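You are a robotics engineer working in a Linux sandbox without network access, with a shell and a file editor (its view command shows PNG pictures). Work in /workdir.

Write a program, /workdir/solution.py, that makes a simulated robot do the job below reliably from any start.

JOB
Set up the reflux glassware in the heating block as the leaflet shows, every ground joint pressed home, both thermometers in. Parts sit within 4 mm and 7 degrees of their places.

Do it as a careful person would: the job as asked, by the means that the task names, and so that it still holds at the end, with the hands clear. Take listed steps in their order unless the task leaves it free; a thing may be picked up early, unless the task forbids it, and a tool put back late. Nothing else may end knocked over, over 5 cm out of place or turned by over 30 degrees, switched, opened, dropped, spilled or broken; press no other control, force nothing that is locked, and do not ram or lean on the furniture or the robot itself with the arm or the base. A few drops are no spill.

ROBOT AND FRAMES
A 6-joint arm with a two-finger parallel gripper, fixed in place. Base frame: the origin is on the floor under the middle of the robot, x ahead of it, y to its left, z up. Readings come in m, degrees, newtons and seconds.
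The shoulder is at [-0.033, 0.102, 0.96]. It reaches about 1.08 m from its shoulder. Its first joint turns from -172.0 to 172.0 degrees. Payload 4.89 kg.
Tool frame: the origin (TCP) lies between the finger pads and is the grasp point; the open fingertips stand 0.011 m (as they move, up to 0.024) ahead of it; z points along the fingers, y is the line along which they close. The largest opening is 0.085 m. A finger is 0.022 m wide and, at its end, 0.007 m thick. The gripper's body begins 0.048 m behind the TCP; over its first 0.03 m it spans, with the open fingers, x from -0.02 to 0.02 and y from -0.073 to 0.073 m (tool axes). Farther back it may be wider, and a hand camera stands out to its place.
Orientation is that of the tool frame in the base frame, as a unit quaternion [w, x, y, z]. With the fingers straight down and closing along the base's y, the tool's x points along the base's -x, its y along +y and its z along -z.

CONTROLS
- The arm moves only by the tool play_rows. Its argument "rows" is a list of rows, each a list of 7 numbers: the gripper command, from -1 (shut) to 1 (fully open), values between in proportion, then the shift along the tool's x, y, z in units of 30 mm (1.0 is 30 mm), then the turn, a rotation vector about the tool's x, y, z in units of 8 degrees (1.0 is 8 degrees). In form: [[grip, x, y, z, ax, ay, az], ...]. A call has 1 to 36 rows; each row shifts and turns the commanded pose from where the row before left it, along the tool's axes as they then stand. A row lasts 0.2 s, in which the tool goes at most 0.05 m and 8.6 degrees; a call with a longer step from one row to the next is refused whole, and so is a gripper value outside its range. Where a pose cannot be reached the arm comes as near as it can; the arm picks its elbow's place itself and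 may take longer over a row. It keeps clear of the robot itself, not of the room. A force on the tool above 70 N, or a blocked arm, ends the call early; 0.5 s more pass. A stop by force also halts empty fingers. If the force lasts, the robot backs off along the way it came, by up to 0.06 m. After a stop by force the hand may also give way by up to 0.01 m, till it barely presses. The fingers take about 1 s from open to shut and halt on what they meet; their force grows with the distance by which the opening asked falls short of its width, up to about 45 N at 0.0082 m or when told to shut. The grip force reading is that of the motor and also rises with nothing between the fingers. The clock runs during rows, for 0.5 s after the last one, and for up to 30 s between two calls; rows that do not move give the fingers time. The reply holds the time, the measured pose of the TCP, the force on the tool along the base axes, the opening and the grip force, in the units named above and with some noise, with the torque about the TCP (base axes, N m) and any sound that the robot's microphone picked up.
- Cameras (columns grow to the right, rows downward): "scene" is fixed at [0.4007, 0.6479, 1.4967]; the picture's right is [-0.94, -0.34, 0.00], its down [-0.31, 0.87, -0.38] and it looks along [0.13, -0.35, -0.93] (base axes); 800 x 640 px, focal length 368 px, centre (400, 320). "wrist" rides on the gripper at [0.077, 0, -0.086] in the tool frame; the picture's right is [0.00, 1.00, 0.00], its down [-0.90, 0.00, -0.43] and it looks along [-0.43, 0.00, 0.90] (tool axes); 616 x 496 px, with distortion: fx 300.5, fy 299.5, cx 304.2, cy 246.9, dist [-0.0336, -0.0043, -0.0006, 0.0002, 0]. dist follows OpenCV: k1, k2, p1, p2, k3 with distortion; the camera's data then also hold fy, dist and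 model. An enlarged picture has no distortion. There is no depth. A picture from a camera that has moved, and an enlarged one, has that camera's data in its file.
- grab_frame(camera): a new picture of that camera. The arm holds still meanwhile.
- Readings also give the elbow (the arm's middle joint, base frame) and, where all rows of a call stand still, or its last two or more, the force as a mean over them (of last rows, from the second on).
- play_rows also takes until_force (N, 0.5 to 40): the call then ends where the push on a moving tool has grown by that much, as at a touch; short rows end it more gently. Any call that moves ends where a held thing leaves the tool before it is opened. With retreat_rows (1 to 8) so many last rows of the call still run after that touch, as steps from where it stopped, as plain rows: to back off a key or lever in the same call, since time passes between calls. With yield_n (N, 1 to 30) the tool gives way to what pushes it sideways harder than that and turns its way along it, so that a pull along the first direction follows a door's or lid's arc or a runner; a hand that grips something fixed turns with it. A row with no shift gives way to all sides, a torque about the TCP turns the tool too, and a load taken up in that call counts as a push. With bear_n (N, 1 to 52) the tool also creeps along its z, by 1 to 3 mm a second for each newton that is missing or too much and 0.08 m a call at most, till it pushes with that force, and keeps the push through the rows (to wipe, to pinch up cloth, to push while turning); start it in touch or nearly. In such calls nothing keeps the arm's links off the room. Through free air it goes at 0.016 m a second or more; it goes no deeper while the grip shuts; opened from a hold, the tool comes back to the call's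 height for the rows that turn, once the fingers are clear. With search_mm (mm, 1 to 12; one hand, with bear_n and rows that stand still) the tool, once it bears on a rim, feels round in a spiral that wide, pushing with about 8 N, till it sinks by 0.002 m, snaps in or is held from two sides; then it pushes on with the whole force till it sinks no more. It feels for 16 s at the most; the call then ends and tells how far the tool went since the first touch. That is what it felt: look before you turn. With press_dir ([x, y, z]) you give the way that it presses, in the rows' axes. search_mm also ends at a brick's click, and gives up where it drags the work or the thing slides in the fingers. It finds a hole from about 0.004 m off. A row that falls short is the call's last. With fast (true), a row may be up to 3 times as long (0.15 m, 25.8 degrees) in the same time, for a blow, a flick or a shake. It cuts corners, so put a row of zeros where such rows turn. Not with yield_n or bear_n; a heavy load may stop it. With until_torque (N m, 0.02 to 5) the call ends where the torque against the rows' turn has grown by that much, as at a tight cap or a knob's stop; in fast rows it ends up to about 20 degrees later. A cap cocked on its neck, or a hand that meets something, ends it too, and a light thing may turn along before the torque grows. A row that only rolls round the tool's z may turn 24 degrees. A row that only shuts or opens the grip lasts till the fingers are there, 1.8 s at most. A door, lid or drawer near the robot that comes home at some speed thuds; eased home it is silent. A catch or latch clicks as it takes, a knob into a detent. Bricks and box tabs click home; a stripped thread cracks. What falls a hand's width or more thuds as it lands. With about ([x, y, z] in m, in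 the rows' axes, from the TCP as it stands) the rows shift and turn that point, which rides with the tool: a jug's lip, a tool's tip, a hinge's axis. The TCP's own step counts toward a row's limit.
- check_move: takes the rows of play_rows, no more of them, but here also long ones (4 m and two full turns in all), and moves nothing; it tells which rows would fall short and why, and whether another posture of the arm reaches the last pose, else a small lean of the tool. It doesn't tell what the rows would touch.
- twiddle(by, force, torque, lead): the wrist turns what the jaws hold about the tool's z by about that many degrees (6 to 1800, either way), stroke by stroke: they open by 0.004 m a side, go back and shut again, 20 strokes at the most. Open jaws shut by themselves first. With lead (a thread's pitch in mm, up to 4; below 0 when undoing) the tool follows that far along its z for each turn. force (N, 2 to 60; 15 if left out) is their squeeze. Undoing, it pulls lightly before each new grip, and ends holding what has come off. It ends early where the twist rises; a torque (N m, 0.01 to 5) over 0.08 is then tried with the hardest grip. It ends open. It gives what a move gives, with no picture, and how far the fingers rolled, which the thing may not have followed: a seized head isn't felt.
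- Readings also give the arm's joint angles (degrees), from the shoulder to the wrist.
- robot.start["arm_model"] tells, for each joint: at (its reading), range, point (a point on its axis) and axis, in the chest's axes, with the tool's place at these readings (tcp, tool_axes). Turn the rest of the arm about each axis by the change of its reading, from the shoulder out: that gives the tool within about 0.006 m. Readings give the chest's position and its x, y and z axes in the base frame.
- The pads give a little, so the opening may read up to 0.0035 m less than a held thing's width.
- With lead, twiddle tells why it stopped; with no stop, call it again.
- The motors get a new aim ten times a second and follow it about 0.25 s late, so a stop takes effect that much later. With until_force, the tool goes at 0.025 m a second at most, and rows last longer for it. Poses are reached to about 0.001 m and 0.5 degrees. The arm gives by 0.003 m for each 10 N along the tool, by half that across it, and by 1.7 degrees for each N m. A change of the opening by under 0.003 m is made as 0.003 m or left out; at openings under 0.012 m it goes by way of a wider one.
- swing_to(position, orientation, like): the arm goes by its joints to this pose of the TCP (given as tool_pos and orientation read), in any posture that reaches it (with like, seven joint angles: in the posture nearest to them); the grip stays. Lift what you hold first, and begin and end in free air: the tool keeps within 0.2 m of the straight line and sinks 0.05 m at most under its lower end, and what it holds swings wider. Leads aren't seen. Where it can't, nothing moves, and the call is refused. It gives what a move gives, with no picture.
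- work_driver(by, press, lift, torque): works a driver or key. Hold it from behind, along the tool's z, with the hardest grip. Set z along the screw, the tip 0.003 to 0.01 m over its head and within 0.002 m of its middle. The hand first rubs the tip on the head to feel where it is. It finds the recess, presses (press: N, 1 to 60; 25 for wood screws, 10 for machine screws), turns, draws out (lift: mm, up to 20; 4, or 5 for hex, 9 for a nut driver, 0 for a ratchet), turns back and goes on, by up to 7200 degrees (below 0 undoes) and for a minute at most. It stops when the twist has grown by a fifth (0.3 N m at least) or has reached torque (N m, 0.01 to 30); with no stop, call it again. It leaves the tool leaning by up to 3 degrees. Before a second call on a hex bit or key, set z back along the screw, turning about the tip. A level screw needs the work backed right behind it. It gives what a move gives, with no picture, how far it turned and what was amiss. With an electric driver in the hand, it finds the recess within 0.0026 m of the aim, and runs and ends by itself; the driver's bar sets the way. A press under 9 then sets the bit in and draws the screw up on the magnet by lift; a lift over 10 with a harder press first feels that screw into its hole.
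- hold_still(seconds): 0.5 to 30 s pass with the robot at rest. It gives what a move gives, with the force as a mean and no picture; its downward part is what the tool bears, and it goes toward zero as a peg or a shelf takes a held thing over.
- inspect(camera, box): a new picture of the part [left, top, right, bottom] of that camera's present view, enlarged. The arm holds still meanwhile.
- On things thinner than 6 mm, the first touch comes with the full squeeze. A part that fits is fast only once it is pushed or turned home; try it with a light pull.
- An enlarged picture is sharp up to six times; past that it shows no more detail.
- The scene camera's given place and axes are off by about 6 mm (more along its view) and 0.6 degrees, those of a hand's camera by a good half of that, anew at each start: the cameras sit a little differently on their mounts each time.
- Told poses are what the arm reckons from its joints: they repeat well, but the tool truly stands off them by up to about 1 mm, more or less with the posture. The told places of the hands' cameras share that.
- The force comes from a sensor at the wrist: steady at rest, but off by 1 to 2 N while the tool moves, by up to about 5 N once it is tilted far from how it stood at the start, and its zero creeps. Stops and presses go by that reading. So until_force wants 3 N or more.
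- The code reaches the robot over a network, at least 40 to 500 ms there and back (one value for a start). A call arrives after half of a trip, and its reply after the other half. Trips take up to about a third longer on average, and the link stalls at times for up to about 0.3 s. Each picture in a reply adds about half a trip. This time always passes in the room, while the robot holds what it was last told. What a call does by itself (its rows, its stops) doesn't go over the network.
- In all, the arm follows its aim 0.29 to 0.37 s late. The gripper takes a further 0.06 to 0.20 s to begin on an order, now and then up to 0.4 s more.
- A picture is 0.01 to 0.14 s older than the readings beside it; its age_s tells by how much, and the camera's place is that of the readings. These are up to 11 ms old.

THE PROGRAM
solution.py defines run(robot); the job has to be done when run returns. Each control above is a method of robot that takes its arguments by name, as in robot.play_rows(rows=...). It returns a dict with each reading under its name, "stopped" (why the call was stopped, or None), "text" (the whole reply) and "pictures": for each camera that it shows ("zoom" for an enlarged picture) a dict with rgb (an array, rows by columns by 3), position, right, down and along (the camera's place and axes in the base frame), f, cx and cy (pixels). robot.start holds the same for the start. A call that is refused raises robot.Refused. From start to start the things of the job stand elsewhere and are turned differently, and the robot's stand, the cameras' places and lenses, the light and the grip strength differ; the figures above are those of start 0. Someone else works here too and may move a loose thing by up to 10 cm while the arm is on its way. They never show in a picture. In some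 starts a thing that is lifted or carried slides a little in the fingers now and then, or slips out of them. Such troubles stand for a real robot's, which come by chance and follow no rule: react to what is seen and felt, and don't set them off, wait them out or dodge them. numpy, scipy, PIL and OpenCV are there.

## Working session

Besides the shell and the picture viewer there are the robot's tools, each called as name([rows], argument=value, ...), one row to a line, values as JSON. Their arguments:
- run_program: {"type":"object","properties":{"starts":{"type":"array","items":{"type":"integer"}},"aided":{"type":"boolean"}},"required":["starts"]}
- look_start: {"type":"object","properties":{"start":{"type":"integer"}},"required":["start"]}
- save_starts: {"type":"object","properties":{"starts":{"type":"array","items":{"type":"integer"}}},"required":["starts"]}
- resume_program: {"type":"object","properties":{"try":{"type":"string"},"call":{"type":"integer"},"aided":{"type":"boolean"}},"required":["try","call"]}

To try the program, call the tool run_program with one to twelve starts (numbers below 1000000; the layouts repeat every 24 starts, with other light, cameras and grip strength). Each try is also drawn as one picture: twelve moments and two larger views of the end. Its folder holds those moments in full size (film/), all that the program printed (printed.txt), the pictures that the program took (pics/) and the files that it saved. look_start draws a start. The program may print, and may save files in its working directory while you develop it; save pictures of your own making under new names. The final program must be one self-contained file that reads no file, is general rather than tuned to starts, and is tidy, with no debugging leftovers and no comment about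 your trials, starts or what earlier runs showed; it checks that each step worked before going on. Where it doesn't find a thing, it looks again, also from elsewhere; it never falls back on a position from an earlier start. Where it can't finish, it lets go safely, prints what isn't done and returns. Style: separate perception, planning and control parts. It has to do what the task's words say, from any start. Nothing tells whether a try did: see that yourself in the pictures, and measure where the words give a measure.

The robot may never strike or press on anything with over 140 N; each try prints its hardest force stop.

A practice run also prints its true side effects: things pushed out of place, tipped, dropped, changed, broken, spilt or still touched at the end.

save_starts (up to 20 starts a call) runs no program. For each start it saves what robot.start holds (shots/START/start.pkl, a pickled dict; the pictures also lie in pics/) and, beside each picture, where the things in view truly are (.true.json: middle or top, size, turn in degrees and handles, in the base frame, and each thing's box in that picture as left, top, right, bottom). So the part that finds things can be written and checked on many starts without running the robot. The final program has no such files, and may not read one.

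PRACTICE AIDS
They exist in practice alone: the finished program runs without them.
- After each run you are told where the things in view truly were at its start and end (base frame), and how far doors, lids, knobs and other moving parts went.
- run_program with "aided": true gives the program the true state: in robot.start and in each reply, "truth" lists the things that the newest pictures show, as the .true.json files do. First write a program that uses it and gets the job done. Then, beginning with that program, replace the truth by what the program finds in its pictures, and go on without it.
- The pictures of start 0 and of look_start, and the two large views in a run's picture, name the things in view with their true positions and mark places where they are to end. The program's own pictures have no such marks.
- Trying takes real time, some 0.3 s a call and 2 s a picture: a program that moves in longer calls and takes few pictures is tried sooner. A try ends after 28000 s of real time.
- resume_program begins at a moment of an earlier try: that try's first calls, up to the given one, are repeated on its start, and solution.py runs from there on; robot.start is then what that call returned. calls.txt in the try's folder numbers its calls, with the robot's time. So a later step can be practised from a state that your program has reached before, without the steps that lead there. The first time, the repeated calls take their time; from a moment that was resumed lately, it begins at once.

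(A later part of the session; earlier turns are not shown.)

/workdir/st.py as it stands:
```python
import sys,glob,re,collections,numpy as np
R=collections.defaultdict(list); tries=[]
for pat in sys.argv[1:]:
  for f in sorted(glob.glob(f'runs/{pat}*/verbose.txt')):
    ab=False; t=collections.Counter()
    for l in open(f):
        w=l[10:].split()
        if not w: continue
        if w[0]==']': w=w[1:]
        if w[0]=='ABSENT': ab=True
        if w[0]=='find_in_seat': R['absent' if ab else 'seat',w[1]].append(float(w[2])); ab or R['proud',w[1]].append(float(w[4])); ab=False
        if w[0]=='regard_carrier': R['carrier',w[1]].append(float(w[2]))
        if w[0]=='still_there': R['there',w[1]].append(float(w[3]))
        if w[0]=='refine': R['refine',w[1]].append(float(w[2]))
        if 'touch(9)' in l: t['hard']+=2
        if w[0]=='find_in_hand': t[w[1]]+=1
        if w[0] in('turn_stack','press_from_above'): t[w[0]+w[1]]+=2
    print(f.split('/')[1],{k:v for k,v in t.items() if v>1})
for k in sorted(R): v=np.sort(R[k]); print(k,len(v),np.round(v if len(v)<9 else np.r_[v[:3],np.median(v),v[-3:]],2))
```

```bash
cd /workdir && cat src/f_control.py src/g_job.py
```

```text
# ======================================================================================
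# Control
# ======================================================================================

class Setback(Exception):
    """A step did not work out."""


class Hand:
    """Moves the tool, works the fingers and takes the pictures."""

    def __init__(self, robot):
        self.robot = robot
        self.command = 1.0
        self.mount = IDENTITY                         # the camera's true place in its told frame
        self.offsets = []                             # from the tool's readings to the camera's
        self.offset = np.zeros(3)
        self.sounds = ''
        self.read(robot.start)
        self.aim = self.pose                          # the commanded pose, from which rows count
        self.agree_with(robot.start['pictures']['wrist'])

    def read(self, reply):
        w, x, y, z = reply['orientation']
        self.pose = Pose(Rotation.from_quat([x, y, z, w]).as_matrix(), reply['tool_pos'] + self.offset)
        self.opening = float(reply['gripper_width'])
        self.force = np.array(reply['ft_force'], float)
        self.stopped = reply['stopped']
        self.sounds += str(reply.get('heard') or '')

    def agree_with(self, picture):
        """Keeps the tool's readings in the frame in which the hand camera's places are told."""
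        self.offsets.append(picture['position'] - self.pose.to_world(CAMERA.p) + self.offset)
        change = np.median(self.offsets, 0) - self.offset
        self.offset, self.pose, self.aim = self.offset + change, self.pose.shifted(change), self.aim.shifted(change)

    def call(self, control, **arguments):
        try:
            return getattr(self.robot, control)(**arguments)
        except self.robot.Refused as refusal:
            raise Setback(f'the robot refused a call: {refusal}') from refusal

    def play(self, poses, **options):
        """One call with a row to each pose."""
        rows = []
        for last, pose in zip([self.aim] + poses, poses):
            step = last.inverse() @ pose
            rows.append([self.command, *(step.p / 0.03), *(turn_vector(step.R) / (8 * DEG))])
        begun = self.aim
        self.read(self.call('play_rows', rows=[[float(value) for value in row] for row in rows], **options))
        self.aim = poses[-1]
        miss = self.pose.p - self.aim.p
        twist = turn_vector(self.pose.R @ self.aim.R.T)
        way = self.aim.p - begun.p
        if self.stopped and 'until_force' in options and np.linalg.norm(twist) < 2 * DEG and way.any():
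            self.aim = self.aim.shifted(unit(way) * (miss @ unit(way)))
        elif self.stopped or 'bear_n' in options or 'yield_n' in options or np.linalg.norm(miss) > 4 * MM:
            self.aim = self.pose
        elif np.linalg.norm(way) > 0.02 and not options:
            self.aim = Pose(turn(0.4 * twist) @ self.aim.R, self.aim.p + 0.4 * miss)

    def follow(self, path, pace=0.04, **options):
        """Goes along the poses, starting and ending gently, at most that far a row. False if stopped."""
        path = [self.aim] + list(path)
        turns = [turn_vector(b.R @ a.R.T) for a, b in zip(path, path[1:])]
        effort = [max(np.linalg.norm(b.p - a.p) / pace, np.linalg.norm(w) / (180 * DEG * pace), 1e-6)
                  for a, b, w in zip(path, path[1:], turns)]
        marks = np.r_[0, np.cumsum(effort)]
        count = int(marks[-1]) + 3
        speed = np.minimum(1, np.minimum(np.arange(1, count + 1), np.arange(count, 0, -1)) / 2)
        poses = []
        for mark in np.cumsum(speed) / speed.sum() * marks[-1]:
            i = min(np.searchsorted(marks, mark) - 1, len(effort) - 1)
            t = (mark - marks[i]) / effort[i]
            poses.append(Pose(turn(t * turns[i]) @ path[i].R, path[i].p + t * (path[i + 1].p - path[i].p)))
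        poses.append(poses[-1])
        for first in range(0, len(poses), 36):
            self.play(poses[first:first + 36], **options)
            if self.stopped:
                return False
        return True

    def still(self, rows=2, **options):
        self.play([self.aim] * rows, **options)

    def open_to(self, opening):
        self.command = float(np.clip(2 * opening / FULL_OPENING - 1, -1, 1))
        self.still(1)

    def picture(self, point, radius, balls):
        """An enlarged view of what lies within that radius of the point. The balls ride on the tool and block its sight."""
        camera = self.pose @ CAMERA @ self.mount
        v = camera.to_local(point)
        lens = self.robot.start['pictures']['wrist']
        size = np.array(lens['rgb'].shape[1::-1])
        half = np.clip(lens['f'] * radius / v[2], 42, size[1] / 2 - 1) * size / size[1]
        middle = np.clip([lens['cx'], lens['cy']] + lens['f'] * v[:2] / v[2], half, size - half)
        box = [int(value) for value in (*(middle - half), *(middle + half))]
        picture = self.call('inspect', camera='wrist', box=box)['pictures']['zoom']
        self.agree_with(picture)
        return View(picture, self.mount, placed(balls, (CAMERA @ self.mount).inverse()))


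@dataclass
class Load:
    """The part in the fingers."""
    name: str
    width: float
    source: Pose       # where it was taken from
    gripped: Pose      # in the tool frame, when the fingers shut
    pose: Pose         # the same, as last seen


class Mover:
    """Carries out guarded motions, and knows what the hand holds."""
    ASLANT = (72, 90, 7)       # how a part is let down that is held from its end

    def __init__(self, hand, planner):
        self.hand, self.planner, self.bench = hand, planner, planner.bench
        self.load = None
        self.lost = {}         # name: where a part was last known to be

    def balls(self, spare=0.0):
        """Balls in the tool frame that fill the hand and what it holds."""
        balls = hand_balls(min(self.hand.opening + spare, FULL_OPENING))
        if self.load is None:
            return balls
        return np.vstack([balls, placed(part_balls(self.load.name), self.load.pose)])

    def check_load(self):
        if self.load is not None and (self.hand.stopped or self.hand.opening < self.load.width - 3 * MM):
            self.hand.still(5)
            if self.hand.opening < 1.5 * MM:
                load, self.load = self.load, None
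                pose = self.hand.pose @ load.pose
                self.lost[load.name] = pose.to_world(PARTS[load.name].middle)
                if np.linalg.norm((pose.p - load.source.p)[:2]) < 0.02:
                    self.bench.things[load.name] = load.source
                raise Setback('it slipped out of the fingers')

    def move(self, path, pace=0.04, **options):
        """False if a touch ended the motion."""
        free = self.hand.follow(path, pace, **options)
        self.check_load()
        return free

    def go(self, goal):
        """Takes the tool through free air to that pose."""
        path = self.planner.route(self.hand.aim, goal, self.balls(2 * MM))
        if path is None:
            self.move([self.planner.way_out(self.hand.aim, self.balls())], 0.01, until_force=6)
            raise Setback('there is no free way for the arm')
        if not self.move(path):
            raise Setback('the arm was stopped on its way')

    def settle(self, goal, point):
        """Comes down to the goal so that this point of the tool is true. All joints move, lest one stick."""
        hand, aim = self.hand, goal
        outward = level(heading_of(goal.p) + 45 * DEG)
        for _ in range(4):
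            hand.play([aim.shifted(UP * 0.012 + outward * 0.005)] * 2 + [aim.shifted(UP * 0.008)] * 2 + [aim] * 2)
            self.check_load()
            miss = (goal.to_world(point) - hand.pose.to_world(point)) * [1, 1, 0]
            if np.linalg.norm(miss) < 0.45 * MM:
                break
            aim = aim.shifted(0.6 * miss)

    def approach(self, grasp):
        """Brings the open fingers to where the way in begins."""
        self.hand.open_to(grasp.opening)
        self.go(grasp.tool.shifted(grasp.entry))

    def close_on(self, grasp):
        """Goes in round the part and grips it. Gives the pose of the tool before the fingers shut."""
        hand, start = self.hand, self.hand.aim
        trouble = 'the fingers met something on their way in'
        if self.move([start.shifted(grasp.tool.p - hand.pose.p)], 0.01, until_force=5) \
                or np.linalg.norm(hand.pose.p - grasp.tool.p) < 3 * MM:
            tool = hand.pose
            hand.open_to(0)
            if abs(hand.opening - grasp.width + 0.5 * MM) < 2.5 * MM:
                return tool
            hand.open_to(grasp.opening)
            trouble = 'the fingers did not close on it squarely'
        self.planner.shunned.append(grasp.tool)
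        self.move([start], 0.02)
        raise Setback(trouble)

    def lift(self, name, grasp):
        """Grips a loose part and lifts it clear."""
        pose = self.bench.things[name]
        held = self.close_on(grasp).inverse() @ pose
        pinch = held.to_world([0, 0, -held.p @ held.axis]) if name != 'head' else np.zeros(3)
        held = held.turned(np.cross(held.axis, held.axis * [1, 0, 1]), pinch).shifted(-pinch * [0, 1, 0])
        self.load = Load(name, grasp.width, pose, held, held)
        self.lost.pop(name, None)
        del self.bench.things[name]
        start = self.hand.aim
        if not self.move([start.shifted(lift_off(name, pose))], 0.01, until_force=12):
            self.move([start], 0.005, until_force=6)
            self.bench.things[name] = pose
            self.planner.shunned.append(grasp.tool)
            self.let_go(grasp.opening)
            raise Setback('it caught on something as it was lifted')

    def let_go(self, opening):
        """Opens the fingers and draws the hand back."""
        self.load = None
        self.hand.open_to(opening)
        self.move([self.planner.way_out(self.hand.aim, hand_balls(opening))], 0.015)

    def lay(self, places):
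        """Rests the held part in the first of these places that can be reached."""
        name, opening = self.load.name, self.load.width + 10 * MM
        tool = next(filter(None, (self.planner.laying(name, self.load.pose, opening, place) for place in places)), None)
        if tool is None:
            raise Setback('there is no free place to lay it')
        self.go(tool.shifted(UP * 0.035))
        if self.move([tool.shifted(UP * 0.012)], 0.015, until_force=4):
            self.move([tool.shifted(-UP * 0.006)], 0.002, until_force=3)
        self.bench.things[name] = self.hand.pose @ self.load.pose
        self.let_go(opening)

    def put_down(self):
        """Frees the hand of whatever it holds."""
        if self.load is not None:
            name = self.load.name
            self.lay(place for rests in (PARTS[name].rests, [self.ASLANT]) for place in self.planner.free_places(name, rests))

    def lower(self, mouth, axis, depth):
        """Lowers the held part from just over a mouth till it meets something. Gives how far it has gone in, or None.

        Where it binds on its way, the hand gives way to the side and pushes a little harder.
        """
        hand, idle, sunk = self.hand, self.hand.force, 0.0
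        for force in (4, 9):
            side = np.cross(axis, np.cross(hand.force - idle, axis))
            start = hand.aim.shifted(np.clip(side, -4, 4) * 0.25 * MM)
            if self.move([start, start.shifted(-axis * 0.012)], 0.0015, until_force=force) \
                    and self.move([start.shifted(-axis * (depth - sunk + 0.015))], 0.003, until_force=4):
                return None
            sunk = (mouth - (hand.pose @ self.load.pose).p) @ axis
            if not 0.7 * MM < sunk < depth - 6 * MM:
                break
        return sunk

    def push(self, way, force, travel):
        """Pushes that way till the force is reached or the travel is used up. True if a joint snapped home."""
        self.hand.sounds = ''
        self.move([self.hand.aim.shifted(way * travel)], 0.002, until_force=force)
        return 'snap' in self.hand.sounds

    def press_from_above(self, name):
        """Presses with the shut fingers on a mounted part, or on the topmost one that it carries."""
        while self.bench.riders(name):
            name = self.bench.riders(name)[0]
        tool = self.planner.pressing(name)
        if tool is None:
            raise Setback('its top is out of reach')
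        self.hand.open_to(0)
        self.go(tool.shifted(UP * 0.04))
        if not self.move([tool.shifted(-UP * 0.005)], 0.004, until_force=4):
            if not self.push(-UP, 25, 0.016) and PARTS[name].ground:
                self.push(-UP, 35, 0.02)
        self.move([tool.shifted(UP * 0.04)], 0.015)

    def turn_stack(self, angle):
        """Turns the glassware in the block by as much of the angle as one grip allows. False if there is no grip."""
        bench = self.bench
        handles = [name for name in reversed(bench.mounted) if PARTS[name].ground]
        plan = next(filter(None, (self.planner.turning(name, angle) for name in handles)), None)
        if plan is None:
            return False
        grasp, path = plan
        self.approach(grasp)
        self.close_on(grasp)
        self.move(path, 0.01)
        bench.place_stack(path[-1] @ grasp.tool.inverse() @ bench.things['vial'])
        self.let_go(grasp.opening)
        return True


# ======================================================================================
# The job
# ======================================================================================

class Scout:
    """Takes the camera round and keeps what is known of the bench up to date."""

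    def __init__(self, mover):
        self.mover, self.hand, self.planner, self.bench = mover, mover.hand, mover.planner, mover.bench
        self.overviews = 0
        self.surveyed = False      # whether the last survey still holds
        self.doubted = None        # the pose in which a part was missed just before it was to be gripped

    def picture(self, point, radius):
        return self.hand.picture(point, radius, self.mover.balls())

    def look(self, point, radius, distance, slant, unlike=(), subject=(), heading=None):
        """A view of the point, from another side than the earlier views."""
        pose = self.planner.viewpoint(self.hand.aim, point, distance, slant * DEG, hand_balls(FULL_OPENING),
                                      [point - view.camera.p for view in unlike], subject, heading)
        if pose is None:
            raise Setback('the camera cannot be brought there')
        self.mover.go(pose)
        if self.hand.command < 1:
            self.hand.open_to(FULL_OPENING)
        return self.picture(point, radius)

    @contextmanager
    def wary_of(self, name):
        """Meanwhile the arm keeps above the room that things not yet found may take up."""
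        self.bench.things[name] = self.bench.frame
        try:
            yield
        finally:
< truncated lines 317-397 >
... other != name}
        cells = patch_of_cells(point, bench.height, 0.024, 0.002)
        found = find_on_bench(views, name, cells, others, by_colour=False)
        if not found or found[0][0] < 0.35:
            return None
        bench.things[name] = found[0][1]
        views.append(self.look(found[0][1].to_world(part.middle), radius, 0.2, 45, views, (name,)))
        if found[0][0] < 0.8:
            found = find_on_bench(views, name, cells, others, by_colour=False) or found
        score, pose = max((refine(views, name, option, bench.height) for rival, option in found if rival > 0.8 * found[0][0]),
                          key=lambda entry: entry[0])
        return pose if score > 0.62 else None

    def examine_rack(self, name):
        """The exact pose of a part that stands in its rack; None if it is not there."""
        part, pose, views = PARTS[name], self.bench.things[name], []
        point = pose.to_world(UP * 0.62 * part.length)
        for _ in range(2):
            views.append(self.look(point, 0.55 * part.length, 0.25, 55, views, (name,)))
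        holes = patch_of_cells(pose.p, self.bench.height, 0.012, 0.002)
        _, pose = scan(views, in_rack(name), [upright(UP * RACKS[name][1])], holes, MM, 3 * MM)[0]
        score, pose = refine(views, name, pose, self.bench.height)
        return pose if score > 0.62 else None

    def sightings(self, name):
        """Looks for a part in ever wider circles; gives its pose or None after each look."""
        part, bench = PARTS[name], self.bench
        pose, last = bench.things.get(name), self.mover.lost.get(name)
        if pose is not None:
            last = pose.to_world(part.middle)
            yield self.examine_rack(name) if racked(name, pose) else self.examine(name, last)
        near = []
        for wide in (True,) if last is None else (False, False, True):
            bench.things.pop(name, None)
            if not wide:
                with self.wary_of('unseen parts'):
                    near.append(self.look(np.r_[last[:2], bench.height], 0.17, 0.42, 10 + 10 * len(near), near))
            tried = []
            for score, lead in self.search([name], self.overview() if wide else near[-1:], (8, 40)).get(name, []):
                middle = lead.to_world(part.middle)
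                if score > 0.4 and all(np.linalg.norm(middle - other) > 0.02 for other in tried):
                    tried.append(middle)
                    yield self.examine(name, middle)

    def locate(self, name):
        pose = next(filter(None, self.sightings(name)), None)
        if pose is None:
            self.bench.things.pop(name, None)
            self.surveyed = False
            raise Setback('it was not found')
        self.bench.things[name] = pose

    def still_there(self, name):
        """From where the hand is, checks that a loose part has not been moved."""
        part, pose = PARTS[name], self.bench.things[name]
        view = self.picture(pose.to_world(part.middle), part.length / 2 + 0.02)
        shape = in_rack(name) if racked(name, pose) else SHAPES[name]
        fitted = fit([view], shape, pose, [2 * MM, 2 * MM, 0, 0, 0, 2 * DEG], pivot=part.middle, reaches=(1.5, 1, 0.7, 0.5))
        moved = np.linalg.norm(fitted.to_world(part.grip) - pose.to_world(part.grip))
        faint = self.doubted is not None and np.linalg.norm(self.doubted.p - pose.p) < 2 * MM
        there = moved < 2 * MM and support([view], shape, fitted) > (0.2 if faint else 0.45) * part.clear
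        self.doubted = None if there else pose
        return there

    # ---- the set-up

    def check_assembly(self, names=(), earlier=()):
        """Measures the block and what stands in it, from two sides. Gives those views, and close ones of these parts."""
        bench = self.bench
        block = bench.things['block']
        top = max([bench.things[name].to_world(UP * PARTS[name].length)[2] for name in bench.mounted] + [block.p[2] + 0.04])
        tall = top - block.p[2]
        point, views, close = block.p + UP * tall / 2, [], {name: [] for name in names}
        for _ in range(2):
            views.append(self.look(point, max(0.085, 0.62 * tall), max(0.25, 1.1 * tall), 55, [*earlier, *views],
                                   ('block', *bench.mounted)))
            for name in names:
                sunk, length = PARTS[name].depth * MM, PARTS[name].length
                close[name].append(self.picture(bench.things[name].to_world(UP * (sunk + length) / 2), (length - sunk) / 2 + 0.03))
        block = fit_level(views, SHAPES['block'], block, (4, 2.5, 1.5, 1, 0.7))
        if support(views, SHAPES['block'], block) < 0.4:
            self.surveyed = False
            raise Setback('the heating block is not where it was')
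        bench.place_block(block)
        if 'vial' in bench.mounted:
            bench.place_stack(find_stack(sum(close.values(), views), bench.mounted, bench.things['vial'], 1 * DEG))
        return views, close

    def check_seats(self, names):
        """Those of these parts that are not seen to be home, with how far they stand proud; infinitely far if not seen."""
        amiss, earlier = dict.fromkeys(names, np.inf), []
        for _ in range(3):
            views, close = self.check_assembly(list(amiss), earlier)
            earlier += views
            for name in close:
                score, proud = find_in_seat(close[name], name, self.bench.things[name])
                if score > 0.4:
                    amiss[name] = proud
            amiss = {name: proud for name, proud in amiss.items() if proud > 3.5 * MM}
            if not amiss:
                break
        return amiss

    def regard_load(self, doubt, touch):
        """Corrects the pose of the held part by what the camera shows of it."""
        load, hand = self.mover.load, self.hand
        part, pose, fingers = PARTS[load.name], hand.pose @ load.pose, hand_balls(hand.opening)
        views = [hand.picture(pose.to_world(part.middle * [1, 1, 0.9]), 0.6 * part.length + 0.01, fingers),
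                 hand.picture(pose.p, 0.03, fingers)]
        load.pose = find_in_hand(views, load.name, views[0].told @ CAMERA.inverse(), load.gripped, doubt, touch)

    def regard_carrier(self, name, touched):
        """From over a part's place, checks what it is to go into, and follows how that gave way to a touch."""
        bench = self.bench
        mouth = bench.seat(name).to_world(UP * PARTS[name].depth * MM)
        if PARTS[name].carrier == 'block':
            shape, known, place = SHAPES['block'], bench.things['block'], bench.place_block
            views = [self.picture(known.to_world(UP * 0.038), 0.085)]
            found = fit_level(views, shape, known, (4, 2.5, 1.5, 1, 0.7))
        else:
            shape, known, place = stack_shape(bench.mounted), bench.things['vial'], bench.place_stack
            views = [self.picture(mouth - UP * 0.04, 0.08)]
            found = find_stack(views, bench.mounted, known, 0.2 * DEG)
        before, after = support(views, shape, known), support(views, shape, found)
        if after < 0.15:
            raise Setback('what it goes into is not where it was')
        if shape is SHAPES['block'] or after > before + (0.02 if touched else 0.15):
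            place(found)


class Job:
    """Works through the leaflet, and after a setback goes on from wherever the job stands."""
    SETBACKS = 15

    def __init__(self, robot):
        self.hand = Hand(robot)
        self.bench = Bench(upright(UP * BENCH_HEIGHT + 0.55 * level(BENCH_HEADING), BENCH_HEADING))
        self.planner = Planner(Arm(robot.start), self.bench)
        self.mover = Mover(self.hand, self.planner)
        self.scout = Scout(self.mover)
        self.unchecked = []    # mounted parts not yet seen in their places
        self.unpressed = []    # mounted parts not yet known to be pressed home

    def take(self, name):
        """Gets the part into the hand in a way in which it can be mounted."""
        for _ in range(3):
            self.scout.locate(name)
            pose = self.bench.things[name]
            cost, grasp = self.planner.grasp_to_mount(name, pose) or (np.inf, None)
            detour = self.planner.relaying(name, pose, min(cost - 2, 6)) if cost > 4.5 else None
            if detour is not None:
                grasp = detour[0]
            if grasp is None:
                raise Setback('it cannot be gripped as it lies')
            self.mover.approach(grasp)
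            if not self.scout.still_there(name):
                raise Setback('it has been moved')
            self.mover.lift(name, grasp)
            if detour is None:
                return
            self.mover.lay([detour[1]])
        raise Setback('it does not stay as it is laid')

    def insert(self, name):
        """Lowers the held part into its place, feeling for the mouth. Gives its pose there."""
        mover, hand, load = self.mover, self.hand, self.mover.load
        depth = PARTS[name].depth * MM
        heading = self.planner.mounting(name, load.pose, load.width + 10 * MM)
        if heading is None:
            raise Setback('its place is out of reach')
        heading = heading[1]

        def tool_at(rise):
            seat = self.bench.seat(name, heading)
            return seat.shifted(seat.axis * rise) @ load.pose.inverse()
        mover.go(tool_at(depth + HOVER))
        touch, missed = None, []
        for doubt in (0.002, 0.02, 0.2, 0.002, 0.002):
            self.scout.regard_carrier(name, bool(missed))
            self.scout.regard_load(doubt, touch)
            seat = self.bench.seat(name, heading)
            mouth = seat.to_world(UP * depth)
            offset = next_aim([((tool @ load.pose).p - mouth)[:2] for tool in missed], np.cross(UP, hand.pose.R[:, 1])[:2])
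            above = tool_at(depth + 0.005).shifted([*offset, 0])
            mover.move([above.shifted(UP * 0.012)], 0.01)
            mover.settle(above, load.pose.p)
            begun = hand.aim
            sunk = mover.lower(mouth, seat.axis, depth)
            if sunk is not None and sunk > 0.008:
                return seat
            normal = seat.axis @ hand.pose.R
            touch = normal, hand.pose.to_local(mouth) @ normal
            missed.append(hand.pose)
            mover.move([begun.shifted(seat.axis * 0.012)], 0.01)
        raise Setback('it does not go into its place')

    def note_mounted(self, name, seat, home):
        self.bench.put_in(name, seat)
        self.unchecked.append(name)
        if not home:
            self.unpressed.append(name)

    def mount(self, name):
        """One step of the leaflet."""
        self.take(name)
        seat = self.insert(name)
        self.note_mounted(name, seat, not PARTS[name].ground or self.mover.push(-seat.axis, 17, 0.011))
        self.mover.let_go(self.mover.load.width + 10 * MM)
        self.secure()
        if name not in self.bench.mounted:
            raise Setback('it is not in its place')

    def confirm(self):
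        """Looks at the unchecked parts. Those that are gone count as loose again; those that stand proud, as unpressed."""
        bench = self.bench
        amiss = self.scout.check_seats(self.unchecked)
        for name, proud in amiss.items():
            if proud == np.inf and name in bench.mounted:
                self.mover.lost[name] = bench.things[name].to_world(PARTS[name].middle)
                bench.take_out(name)
        self.unpressed = [name for name in bench.mounted if name in self.unpressed or name in amiss]
        self.unchecked = list(self.unpressed)

    def press_home(self):
        while self.unpressed:
            self.mover.press_from_above(self.unpressed[0])
            self.unpressed.pop(0)
        if self.unchecked and max(self.scout.check_seats(self.unchecked).values(), default=0) > 6 * MM:
            raise Setback('it does not go home')
        self.unchecked = []

    def align(self):
        """Turns the glassware in the block till the side neck points to the spare holes."""
        for _ in range(5):
            if abs(self.bench.askew()) < 2.5 * DEG or not self.mover.turn_stack(self.bench.askew()):
                break
            self.scout.check_assembly()
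        if abs(self.bench.askew()) > 5 * DEG:
            raise Setback('the side neck does not point to the spare holes')

    def secure(self):
        """Sees to it that what has been mounted is there, is pressed home and points the right way."""
        self.confirm()
        self.press_home()
        self.align()

    def regain(self):
        """Frees the hand, and finds out anew how things stand. A part that is missing may have dropped into its place."""
        bench = self.bench
        self.mover.put_down()
        if not self.scout.surveyed:
            self.scout.survey()
        for name in [name for name in PARTS if name not in bench.mounted][:1]:
            seat, last = bench.seat(name), self.mover.lost.get(name)
            if name not in bench.things and last is not None and np.linalg.norm((last - seat.p)[:2]) < 0.03:
                self.note_mounted(name, seat, not PARTS[name].ground)
        if bench.mounted:
            self.secure()

    def work(self):
        """True once the job is done."""
        in_a_row = 0
        for _ in range(self.SETBACKS):
            step = 'the bench'
            try:
                self.regain()
                for name in PARTS:
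                    if name not in self.bench.mounted:
                        step = f'the {PARTS[name].title}'
                        self.mount(name)
                        in_a_row = 0
                step, self.unchecked = 'the finished set-up', list(PARTS)
                self.secure()
                if len(self.bench.mounted) < len(PARTS):
                    raise Setback('a part is missing')
                return True
            except Setback as setback:
                print(f'Setback with {step}: {setback}.')
                in_a_row += 1
                if in_a_row % 3 == 0:
                    self.scout.surveyed = False
        return False

    def withdraw(self):
        """Leaves the hand empty, open and well clear of the things."""
        try:
            self.mover.put_down()
            self.scout.look(self.bench.frame.to_world([0.1, 0, 0]), 0.17, 0.55, 10)
        except Setback as setback:
            print(f'Setback while drawing back: {setback}.')

    def undone(self):
        """What is left to do, in words."""
        left = [f'the {PARTS[name].title} is not mounted' for name in PARTS if name not in self.bench.mounted]
        left += [f'the {PARTS[name].title} is not known to be home' for name in dict.fromkeys(self.unchecked + self.unpressed)]
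        return left + ['the side neck does not point to the spare holes'] * bool(abs(self.bench.askew()) > 5 * DEG)


def run(robot):
    job = Job(robot)
    done = job.work()
    job.withdraw()
    print('The reflux set-up is complete.' if done else 'Not done: ' + '; '.join(job.undone()) + '.')
```

```bash
cd /workdir && ls runs | tail -12; ls runs/030_start51; cat runs/030_start51/printed.txt | cut -c1-200 | head -80
```

```text
027_start29
027_start31
027_start48
027_start49
028_start29
029_start51
029_start52
029_start54
029_start74
030_start32
030_start33
030_start51
calls.txt
film
film.png
log.pkl
pics
printed.txt
solution.py
verbose.txt
[74] FORCED dial 4.0
[81] Setback with the dial thermometer: it slipped out of the fingers.
[169] FORCED adapter 14.0
[176]    STOPPED stopped in row 8: the held thing left the tool; the commanded pose is now the me
[177] Setback with the thermometer adapter: it slipped out of the fingers.
[281] FORCED tube 78.5
[344] snaps 4 END mounted 7 clock 734 cpu 149 rss 460
```

```bash
cd /workdir && sed -n 60,200p runs/030_start51/verbose.txt | cut -c1-230 | head -150; grep -n "PARTS = " -A22 src/b_shapes.py
```

```text
[137 p55 ]    find_in_hand head d [-0.1  0.   0. ] [-0.1  0.   0.1] prior err [0.1 1.4 0. ] tilt 0.4/1 yaw 11.8/7.0 post err [-0.2  1.2  0.1] tilt 0.6/1 yaw 11.5/7.0 1.6s
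[142 p55 ]    move touch(4) to seat [0.4 0.5 1.7] F [ 1.1 -1.   0.4] w 19.2 0.0s
[143 p55 ]    heard snap
[144 p55 ]    move touch(17) to seat [0.4 0.5 0.6] F [ 1.1 -0.9 -0.7] w 19.2 0.0s
[153 p59 ]    place_block err [-0.1 -0.2 -0.3] tilt 0.0/0 yaw 11.9/12.0 0.0s
[153 p59 ]    find_stack lean [-0.  -0.1] yaw -4.2 head err [-0.6  0.2  0.1] tilt 0.1/0 yaw 7.7/8.0 1.2s
[153 p59 ]    find_in_seat head 1.48 proud 0.1 err [-0.6  0.2  0.1] tilt 0.1/0 yaw 7.7/8.0 0.1s
[157 p59 ]    close_on [-1.   0.   0.2] w 18.0 F [-0.1  0.1  0.1] 0.0s
[160 p59 ]    turn_stack 4.2 True 0.9s
[165 p61 ]    place_block err [-0.2 -0.3 -0.3] tilt 0.0/0 yaw 11.8/12.0 0.0s
[165 p61 ]    find_stack lean [ 0.3 -0.1] yaw -0.2 head err [ 0.7 -0.6  0.1] tilt 0.3/0 yaw 11.6/12.0 0.5s
[165 p61 ] == adapter clock 378 cpu 88 rss 338
[167 p62 ]    find_on_bench adapter 1.22 0.63 0.50 err [-0.1  0.2 -0.2] tilt 90.0/90 0.3s
[169 p63 ]    refine adapter 1.29 err [-0.1  0.2 -0.2] tilt 90.0/90 0.2s
[169 p63 ] !! FORCED adapter 14.0
[169 p63 ]    grasp_to_mount adapter cost 1.0 lean 38 open 14 0.4s
[169 p63 ]    relaying adapter cost 1.5 to [778.9 175.9 750.6] 0.9s
[172 p64 ]    still_there adapter True 1.33 0.2s
[174 p64 ]    close_on [-0.1 -0.3  0.7] w 13.2 F [-0.2  0.4  0.2] 0.0s
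[176 p64 ] !!    STOPPED stopped in row 8: the held thing left the tool; the commanded pose is now the me
[177 p64 ] !! Setback with the thermometer adapter: it slipped out of the fingers.
[182 p66 ]    place_block err [-0.5 -0.3 -0.3] tilt 0.0/0 yaw 11.9/12.0 0.0s
[182 p66 ]    find_stack lean [0.3 0.1] yaw -0.2 head err [ 0.2 -0.3  0.1] tilt 0.3/0 yaw 11.6/12.0 0.5s
[182 p66 ] == adapter clock 415 cpu 94 rss 338
[184 p67 ]    unknown_spots 1 0.1s
[188 p69 ]    find_on_bench adapter 0.99 0.56 0.55 err [-0.1  0.4 -0.2] tilt 90.0/90 0.5s
[190 p70 ]    find_on_bench adapter 1.14 0.62 0.61 err [-0.1  0.1 -0.2] tilt 90.0/90 0.2s
[192 p71 ]    refine adapter 1.24 err [-0.5  0.4 -0.3] tilt 90.0/90 0.1s
[192 p71 ]    grasp_to_mount adapter cost 0.0 lean 38 open 14 0.5s
[195 p72 ]    still_there adapter True 1.30 0.1s
[197 p72 ]    close_on [ 0.2 -0.2  0.1] w 21.3 F [ 2.2 -2.1 -0.4] 0.0s
[200 p73 ]    find_stack lean [0.1 0.3] yaw -0.3 head err [ 0.6 -0.1  0.2] tilt 0.3/0 yaw 11.6/12.0 0.3s
[200 p73 ]    regard_carrier adapter 0.66 0.68 0.3s
[202 p75 ]    find_in_hand adapter d [-0.1 -0.   0. ] [ 0.2  0.  -0.2] prior err [0.2 0.4 0.3] tilt 0.4/1 post err [0.1 0.3 0.4] tilt 0.6/1 0.3s
[207 p75 ]    move touch(4) to seat [ 0.4 -0.1  1.1] F [ 1.2 -1.   0. ] w 21.3 0.0s
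[208 p75 ]    heard snap
[209 p75 ]    move touch(17) to seat [ 0.2  0.3 -0. ] F [ 1.  -0.4  1.9] w 21.3 0.0s
[218 p79 ]    place_block err [-0.1 -0.1 -0.3] tilt 0.0/0 yaw 11.9/12.0 0.0s
[218 p79 ]    find_stack lean [ 0.  -0.1] yaw -0.1 adapter err [-0.5  0.4 -0.6] tilt 0.1/0 1.6s
[218 p79 ]    find_in_seat adapter 1.33 proud 0.1 err [-0.5  0.4 -0.6] tilt 0.1/0 0.0s
[218 p79 ] == stem clock 482 cpu 104 rss 353
[222 p81 ]    refine stem 1.08 err [-0.5  0.6 -0.8] tilt 1.7/2 0.1s
[222 p81 ]    grasp_to_mount stem cost 0.6 lean 0 open 14 1.1s
[225 p82 ]    still_there stem True 1.09 0.1s
[227 p82 ]    close_on [ 0.3 -0.3 -0.6] w 13.5 F [ 0.1 -0.1 -0.4] 0.0s
[230 p83 ]    find_stack lean [-0.1 -0.1] yaw -0.3 adapter err [-0.7  0.8 -0.6] tilt 0.2/0 0.3s
[230 p83 ]    regard_carrier stem 0.75 0.76 0.3s
[232 p85 ]    find_in_hand stem d [-0.3 -0.7  0. ] [ 0.1 -0.3  0. ] prior err [ 0.   0.7 -1.2] tilt 0.3/0 post err [ 0.   0.4 -1.2] tilt 0.2/0 1.3s
[238 p85 ]    move touch(4) to seat [ 0.1  1.1 -0.3] F [-0.1 -0.2 -0.2] w 13.5 0.0s
[247 p89 ]    place_block err [ 0.1 -0.2 -0.3] tilt 0.0/0 yaw 11.9/12.0 0.0s
[247 p89 ]    find_stack lean [-0.   0.1] yaw -0.6 stem err [-0.2 -0.6 -0.5] tilt 0.1/0 2.3s
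[247 p89 ]    find_in_seat stem 1.01 proud 0.0 err [-0.2 -0.6 -0.5] tilt 0.1/0 0.1s
[247 p89 ] == condenser clock 546 cpu 112 rss 357
[251 p91 ]    refine condenser 1.37 err [ 0.  -0.1 -0. ] tilt 0.2/0 0.1s
[251 p91 ]    grasp_to_mount condenser cost 0.2 lean 0 open 14 1.4s
[254 p92 ]    still_there condenser True 1.51 0.1s
[256 p92 ]    close_on [-0.3  0.4  0.1] w 26.0 F [-0.1 -0.5  0.3] 0.0s
[259 p93 ]    find_stack lean [-0.1  0.3] yaw -0.6 stem err [-0.8 -0.2 -0.6] tilt 0.4/0 0.6s
[259 p93 ]    regard_carrier condenser 0.78 0.82 0.7s
[261 p95 ]    find_in_hand condenser d [ 0.  -0.   0.1] [0. 0. 0.] prior err [-0.6 -0.1 -0.2] tilt 0.2/0 post err [-0.5 -0.1 -0.2] tilt 0.2/0 1.3s
[266 p95 ]    move touch(4) to seat [-0.5 -0.1  1. ] F [ 0.2 -0.3  0.3] w 26.0 0.0s
[267 p95 ]    heard snap
[268 p95 ]    move touch(17) to seat [ 1.2  0.8 -0.5] F [-0.3 -0.1  1.3] w 26.0 0.0s
[277 p99 ]    place_block err [-0.2 -0.2 -0.3] tilt 0.0/0 yaw 11.9/12.0 0.0s
[277 p99 ]    find_stack lean [1.7 0.3] yaw -0.8 condenser err [ 0.6 -0.2 -0.2] tilt 1.7/2 3.1s
[277 p99 ]    find_in_seat condenser 0.90 proud 0.3 err [ 0.6 -0.2 -0.2] tilt 1.7/2 0.1s
[277 p99 ] == tube clock 605 cpu 123 rss 372
[279 p100]    find_on_bench tube 1.09 0.78 err [-0.1 -0.5  0.2] tilt 90.0/90 0.2s
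[281 p101]    refine tube 1.11 err [-0.2 -0.5  0.1] tilt 90.0/90 0.2s
[281 p101] !! FORCED tube 78.5
[281 p101]    grasp_to_mount tube cost 1.0 lean 38 open 14 0.4s
[281 p101]    relaying tube cost 4.9 to [797.6 180.5 750. ] 0.9s
[284 p102]    still_there tube True 1.15 0.1s
[286 p102]    close_on [ 0.   0.1 -0.4] w 77.5 F [-0.3 -0.1 -0.3] 0.0s
[291 p102]    move touch(3) to seat [ 282.8 -335.8 -212.6] F [ 0.6 -0.7  0. ] w 77.5 0.0s
[295 p103]    find_on_bench tube 0.86 0.72 err [-0.4 -0.3  0.2] tilt 90.0/90 0.2s
[297 p104]    refine tube 1.07 err [-0.4 -0.1  0.2] tilt 90.0/90 0.2s
[297 p104]    refine tube 0.72 err [-8.3 -2.1  0.2] tilt 90.0/90 0.1s
[297 p104]    grasp_to_mount tube cost 1.0 lean 38 open 14 0.5s
[301 p105]    still_there tube True 1.08 0.1s
[303 p105]    close_on [ 0.4 -0.1  0.1] w 20.8 F [ 0.  -1.5 -3.2] 0.0s
[306 p106]    find_stack lean [1.5 0.3] yaw -0.6 condenser err [ 0.5  0.4 -0.2] tilt 1.5/2 0.6s
[306 p106]    regard_carrier tube 0.76 0.76 0.6s
[308 p108]    find_in_hand tube d [-0.1 -0.2  0. ] [ 0.1 -0.1 -0.1] prior err [-0.7  0.4  0.2] tilt 1.6/2 post err [-0.6  0.3  0.3] tilt 1.7/2 0.5s
[313 p108]    move touch(4) to seat [0.2 0.1 1.8] F [ 0.7 -0.9 -1. ] w 20.8 0.0s
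[314 p108]    heard snap
[315 p108]    move touch(17) to seat [-0.1  0.1  0.6] F [ 1.6 -1.3  0.8] w 20.8 0.0s
[324 p112]    place_block err [ 0.2  0.  -0.3] tilt 0.0/0 yaw 11.9/12.0 0.0s
[324 p112]    find_stack lean [1.5 0.1] yaw -0.7 tube err [-0.5 -0.2  0.3] tilt 1.5/2 2.4s
[324 p112]    find_in_seat tube 1.31 proud 0.4 err [-0.5 -0.2  0.3] tilt 1.5/2 0.0s
[342 p128]    place_block err [ 0.3 -0.2 -0.3] tilt 0.0/0 yaw 11.9/12.0 0.0s
[342 p128]    find_stack lean [1.7 0.1] yaw -0.6 tube err [ 0.1 -0.3 -0.1] tilt 1.7/2 11.0s
[342 p128]    find_in_seat vial 0.71 proud -0.1 err [ 0.4 -0.1  0.5] tilt 1.7/2 0.1s
[342 p128]    find_in_seat dial 1.29 proud 0.1 err [-0.7  1.9 -0.3] tilt 0.0/4 0.1s
[342 p128]    find_in_seat head 1.19 proud -0.2 err [-0.1  0.2  0.1] tilt 1.7/2 yaw 11.3/12.0 0.1s
[342 p128]    find_in_seat adapter 1.24 proud 0.1 err [ 0.3  0.1 -0.1] tilt 1.7/2 0.1s
[342 p128]    find_in_seat stem 1.06 proud -0.2 err [-0.4  0.1  0.2] tilt 1.7/2 0.1s
[342 p128]    find_in_seat condenser 1.05 proud 0.0 err [-0.2 -0.5  0.2] tilt 1.7/2 0.1s
[342 p128]    find_in_seat tube 1.30 proud 0.6 err [ 0.1 -0.3 -0.1] tilt 1.7/2 0.1s
[344 p129] !! The reflux set-up is complete.
[344 p129] !! snaps 4 END mounted 7 clock 734 cpu 149 rss 460
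200:PARTS = {
201-    'vial': Part('reaction vial', ((0, 0, 55, 14), (0, 55, 80, 9.7)), ((0, 24, 50, 28),), 35,
202-                 'block', (0, 0, 38), 30, False, 0.7, ((0, 0, 0), (90, 90, 14), (180, 0, 80))),
203-    'dial': Part('dial thermometer', ((0, 0, 62, 2), (0, 62, 74, 16)),
204-                 ((0, 62, 74, 32), (0, 25, 45, 4), (0, 10, 30, 4)), 45,
205-                 'block', (-48, 0, 38), 30, False, 0.7, ((77, 90, 1.7), (91.6, 90, 17.8), (180, 0, 74))),
206-    'head': Part('two-necked head', ((0, 0, 20, 7.3), (0, 20, 23, 9.8), (0, 23, 54, 7), (0, 54, 76.5, 9.7),
207-                                     (42, 60, 82.5, 9.7), (42, 42, 60, 5), (12, 30, 41, 6), (22, 33, 43, 6),
208-                                     (32, 35, 46, 6)),
209-                 ((0, 56, 76, 19), (42, 62, 82, 19), (0, 4, 23, 19.6)), 50,
210-                 'vial', (0, 0, 80), 20, True, 0.4, ((90, 90, 9.5), (90, -90, 9.5))),
211-    'adapter': Part('thermometer adapter', ((0, 0, 20, 7.3), (0, 20, 40, 11)), ((0, 23, 40, 22), (0, -6, 16, 14)), 16,
212-                    'head', (0, 0, 76.5), 20, True, 0.65, ((90, 90, 11.1), (180, 0, 40))),
213-    'stem': Part('stem thermometer', ((0, 0, 175, 3), (0, 132, 144, 7)), ((0, 132, 144, 14),), 134,
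214-                 'adapter', (0, 0, 40), 130.3, False, 0.75, ((88.3, 90, 3),)),
215-    'condenser': Part('air condenser', ((0, 0, 23, 7.3), (0, 20, 26, 9.8), (0, 26, 88, 13), (0, 88, 115, 9.7)),
216-                      ((0, 60, 88, 26),), 56, 'head', (42, 0, 82.5), 20, True, 0.55, ((90, 90, 13), (180, 0, 115))),
217-    'tube': Part('drying tube', ((0, 0, 20, 7.3), (0, 20, 68, 10.5), (0, 68, 78.5, 4.8)),
218-                 ((0, 33, 63, 21), (0, -6, 16, 14)), 25, 'condenser', (0, 0, 115), 20, True, 0.45, ((90, 90, 10.5),)),
219-}
220-# Weights of a pixel's tint that sum to over 1 where it has the part's colour.
221-COLOURS = {'adapter': (0, -5), 'tube': (3.5, 0), 'stem': (1.5, 3), 'condenser': (-5, 0)}
222-RACKS = {'condenser': ('low rack', 13.7 * MM), 'stem': ('high rack', 3 * MM)}    # with the height of the part's origin
```

```bash
cd /workdir && sed -n 18,45p runs/030_start51/verbose.txt | cut -c1-230; python st.py 030 2>&1 | tail -12; grep -h "slipped" runs/*/verbose.txt | wc -l; grep -l "slipped" runs/*/verbose.txt
```

```text
[ 54 p24 ]    regard_carrier vial 0.93 0.93 0.2s
[ 56 p26 ]    find_in_hand vial d [ 0.1 -0.2  0.1] [-0.1 -0.1  0. ] prior err [-0.6  0.5 -0.9] tilt 0.3/0 post err [-0.6  0.3 -0.9] tilt 0.2/0 0.6s
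[ 61 p26 ]    move touch(4) to seat [-0.4 -0.1 -0.2] F [ 0.4 -0.7  0. ] w 27.5 0.0s
[ 70 p30 ]    place_block err [-0.  -0.3 -0.3] tilt 0.0/0 yaw 11.9/12.0 0.0s
[ 70 p30 ]    find_stack lean [-0.1 -0.2] yaw -0.0 vial err [-0.4 -0.2 -0.5] tilt 0.3/0 0.4s
[ 70 p30 ]    find_in_seat vial 1.01 proud -0.1 err [-0.4 -0.2 -0.5] tilt 0.3/0 0.1s
[ 70 p30 ] == dial clock 178 cpu 61 rss 318
[ 72 p31 ]    find_on_bench dial 1.03 0.76 0.45 0.44 err [-0.3  0.9 -0.3] tilt 77.0/77 0.4s
[ 74 p32 ]    refine dial 1.12 err [-0.4  0.9 -0.4] tilt 77.0/77 0.1s
[ 74 p32 ] !! FORCED dial 4.0
[ 74 p32 ]    grasp_to_mount dial cost 0.9 lean 32 open 14 0.5s
[ 74 p32 ]    relaying dial cost 3.0 to [245.  729.3 741.2] 1.1s
[ 77 p33 ]    still_there dial True 1.11 0.1s
[ 79 p33 ]    close_on [-0.2  0.3 -0.4] w 4.0 F [-0.1 -0.6 -0.6] 0.0s
[ 81 p33 ] !! Setback with the dial thermometer: it slipped out of the fingers.
[ 86 p35 ]    place_block err [-0.4 -0.4 -0.3] tilt 0.0/0 yaw 11.8/12.0 0.0s
[ 86 p35 ]    find_stack lean [0.6 0.1] yaw 0.0 vial err [-0.7 -0.4 -0.7] tilt 0.6/0 0.1s
[ 86 p35 ] == dial clock 215 cpu 66 rss 318
[ 88 p36 ]    find_on_bench dial 0.24 0.24 0.15 0.11 err [-32.6 -18.5  -0.6] tilt 91.6/92 0.3s
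[ 90 p37 ]    unknown_spots 1 0.1s
[ 94 p39 ]    find_on_bench dial 1.13 0.61 0.49 0.35 err [ 0.2  0.6 -0.5] tilt 91.6/92 0.8s
[ 96 p40 ]    find_on_bench dial 1.19 1.07 0.53 0.53 err [ 0.1  0.5 -0.5] tilt 91.6/92 0.4s
[ 98 p41 ]    refine dial 1.21 err [ 0.   0.6 -0.5] tilt 91.6/92 0.2s
[ 98 p41 ]    refine dial 0.83 err [-3.3 -0.1 -7.3] tilt 77.0/92 0.1s
[ 98 p41 ]    grasp_to_mount dial cost 0.1 lean 40 open 14 1.0s
[101 p42 ]    still_there dial True 1.19 0.1s
[103 p42 ]    close_on [-0.2 -0.1  0.3] w 31.5 F [-0.6 -1.  -2.1] 0.0s
[106 p43 ]    place_block err [-0.  -0.  -0.3] tilt 0.0/0 yaw 11.9/12.0 0.0s
('seat', 'dial') 6 [0.95 0.95 1.14 1.25 1.26 1.29]
('seat', 'head') 6 [1.1  1.14 1.19 1.29 1.38 1.48]
('seat', 'stem') 6 [0.74 0.9  0.94 0.99 1.01 1.06]
('seat', 'tube') 6 [0.99 1.   1.05 1.05 1.3  1.31]
('seat', 'vial') 6 [0.53 0.66 0.71 0.89 0.93 1.01]
('there', 'adapter') 6 [1.04 1.08 1.14 1.16 1.3  1.33]
('there', 'condenser') 3 [1.38 1.49 1.51]
('there', 'dial') 6 [0.88 0.92 1.01 1.11 1.19 1.2 ]
('there', 'head') 4 [1.03 1.05 1.18 1.19]
('there', 'stem') 3 [0.92 0.93 1.09]
('there', 'tube') 6 [0.82 0.85 1.01 1.08 1.15 1.28]
('there', 'vial') 3 [0.87 1.01 1.09]
15
runs/022_start10/verbose.txt
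runs/022_start7/verbose.txt
runs/029_start51/verbose.txt
runs/029_start52/verbose.txt
runs/029_start54/verbose.txt
runs/029_start74/verbose.txt
runs/030_start51/verbose.txt
```

```bash
cd /workdir && sed -n 205,312p src/g_job.py
```

```text
        return self.picture(point, radius)

    @contextmanager
    def wary_of(self, name):
        """Meanwhile the arm keeps above the room that things not yet found may take up."""
        self.bench.things[name] = self.bench.frame
        try:
            yield
        finally:
            del self.bench.things[name]

    # ---- the whole bench

    def overview(self):
        """Views of the whole bench from high above, from other places each time."""
        shift = 0.03 * np.array([np.sin(2.1 * self.overviews), np.sin(1.3 * self.overviews), 0])
        slant = 10 + 12 * (self.overviews % 3)
        self.overviews += 1
        tiles = [(0.11, y, 0) for y in (0.45, 0.15, -0.15, -0.45)] + [(0.37, y, 0) for y in (-0.45, -0.15, 0.15, 0.45)]
        with self.wary_of('unseen furniture'):
            return [self.look(self.bench.frame.to_world(tile + shift), 0.17, 0.44, slant) for tile in tiles]

    def cells(self, step, margin):
        """Points on the bench top, as far as the arm reaches."""
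        half = BENCH_WIDTH / 2 - margin
        return grid(self.bench.frame, np.arange(margin, 0.52, step), np.arange(-half, half, step))

    def survey(self):
        """Finds the furniture and the loose parts, and how the camera sits on the hand."""
        bench = self.bench
        for _ in range(3):
            views = self.overview()
            furniture = find_all_furniture(views, bench.frame)
            if len(furniture) == 4:
                break
        if 'block' not in furniture:
            raise Setback('the heating block was not found')
        bench.place_block(furniture['block'])
        bench.things = {name: bench.things[name] for name in bench.mounted} | furniture
        bench.frame = find_bench(views, bench.frame, furniture)
        self.note_racked(views)
        with self.wary_of('unseen parts'):
            self.calibrate()
        for view in views:
            view.camera = view.told @ self.hand.mount
        for name in set(furniture) - {'block'}:
            pose = upright([*furniture[name].p[:2], bench.height], heading_of(furniture[name].R[:, 0]))
            bench.things[name] = fit_level(views, SHAPES[name], pose, (5, 3, 2, 1.5))
        self.note_racked(views)
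        for slants, least in (((8,), 0.65), ((8, 40), 0.45)):
            leads = self.search([name for name in PARTS if name not in bench.things], views, slants)
            bench.things.update({name: pose for name, (score, pose) in assign(leads, 0.035).items() if score > least})
        self.surveyed = True

    def note_racked(self, views):
        for name, (rack, _) in RACKS.items():
            if rack in self.bench.things and name not in self.bench.mounted:
                self.bench.things[name] = find_in_rack(views, name, self.bench.things[rack])[1]

    def search(self, names, views, slants):
        """Looks closer wherever the views show something unknown. Gives likely poses for each of these parts."""
        known = dict(self.bench.things)
        spots = unknown_spots(views, self.cells(0.009, 0.025), known) if names else []
        with self.wary_of('unseen parts'):
            close = [self.look(point, 0.105, 0.28, slant)
                     for point in sorted(spots[:14 // len(slants)], key=heading_of) for slant in slants]
        leads = {name: find_on_bench(close, name, self.cells(0.003, 0.005), known) for name in names if close}
        return {name: found for name, found in leads.items() if found}

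    def calibrate(self):
        bench, block = self.bench, self.bench.things['block']
        top, views = block.to_world(UP * 0.03), []
        for turned, distance, slant in ((180, 0.24, 40), (120, 0.3, 5), (60, 0.24, 35), (0, 0.24, 15), (-60, 0.3, 40), (-120, 0.24, 20)):
            views.append(self.look(top, 0.085, distance, slant, subject=('block', *bench.mounted),
                                   heading=heading_of(block.p) + turned * DEG))
        mount, block = calibrate(views, SHAPES['block'], block)
        if min(support([view], SHAPES['block'], block) for view in views) < 0.4:
            raise Setback('the views of the heating block do not agree')
        self.hand.mount = mount
        bench.place_block(block)
        bench.frame = bench.frame.shifted(UP * (block.p[2] - bench.height))

    # ---- one loose part

    def examine(self, name, point):
        """The exact pose of a loose part whose middle is near the point; None if it is not there."""
        part, bench = PARTS[name], self.bench
        radius = part.length / 2 + 0.02
        views = [self.look(point, radius + 0.02, 0.22, 15, subject=(name,))]
        others = {other: pose for other, pose in bench.things.items() if other != name}
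        cells = patch_of_cells(point, bench.height, 0.024, 0.002)
        found = find_on_bench(views, name, cells, others, by_colour=False)
        if not found or found[0][0] < 0.35:
            return None
        bench.things[name] = found[0][1]
        views.append(self.look(found[0][1].to_world(part.middle), radius, 0.2, 45, views, (name,)))
        if found[0][0] < 0.8:
            found = find_on_bench(views, name, cells, others, by_colour=False) or found
        score, pose = max((refine(views, name, option, bench.height) for rival, option in found if rival > 0.8 * found[0][0]),
                          key=lambda entry: entry[0])
        return pose if score > 0.62 else None

    def examine_rack(self, name):
        """The exact pose of a part that stands in its rack; None if it is not there."""
        part, pose, views = PARTS[name], self.bench.things[name], []
        point = pose.to_world(UP * 0.62 * part.length)
        for _ in range(2):
            views.append(self.look(point, 0.55 * part.length, 0.25, 55, views, (name,)))
```

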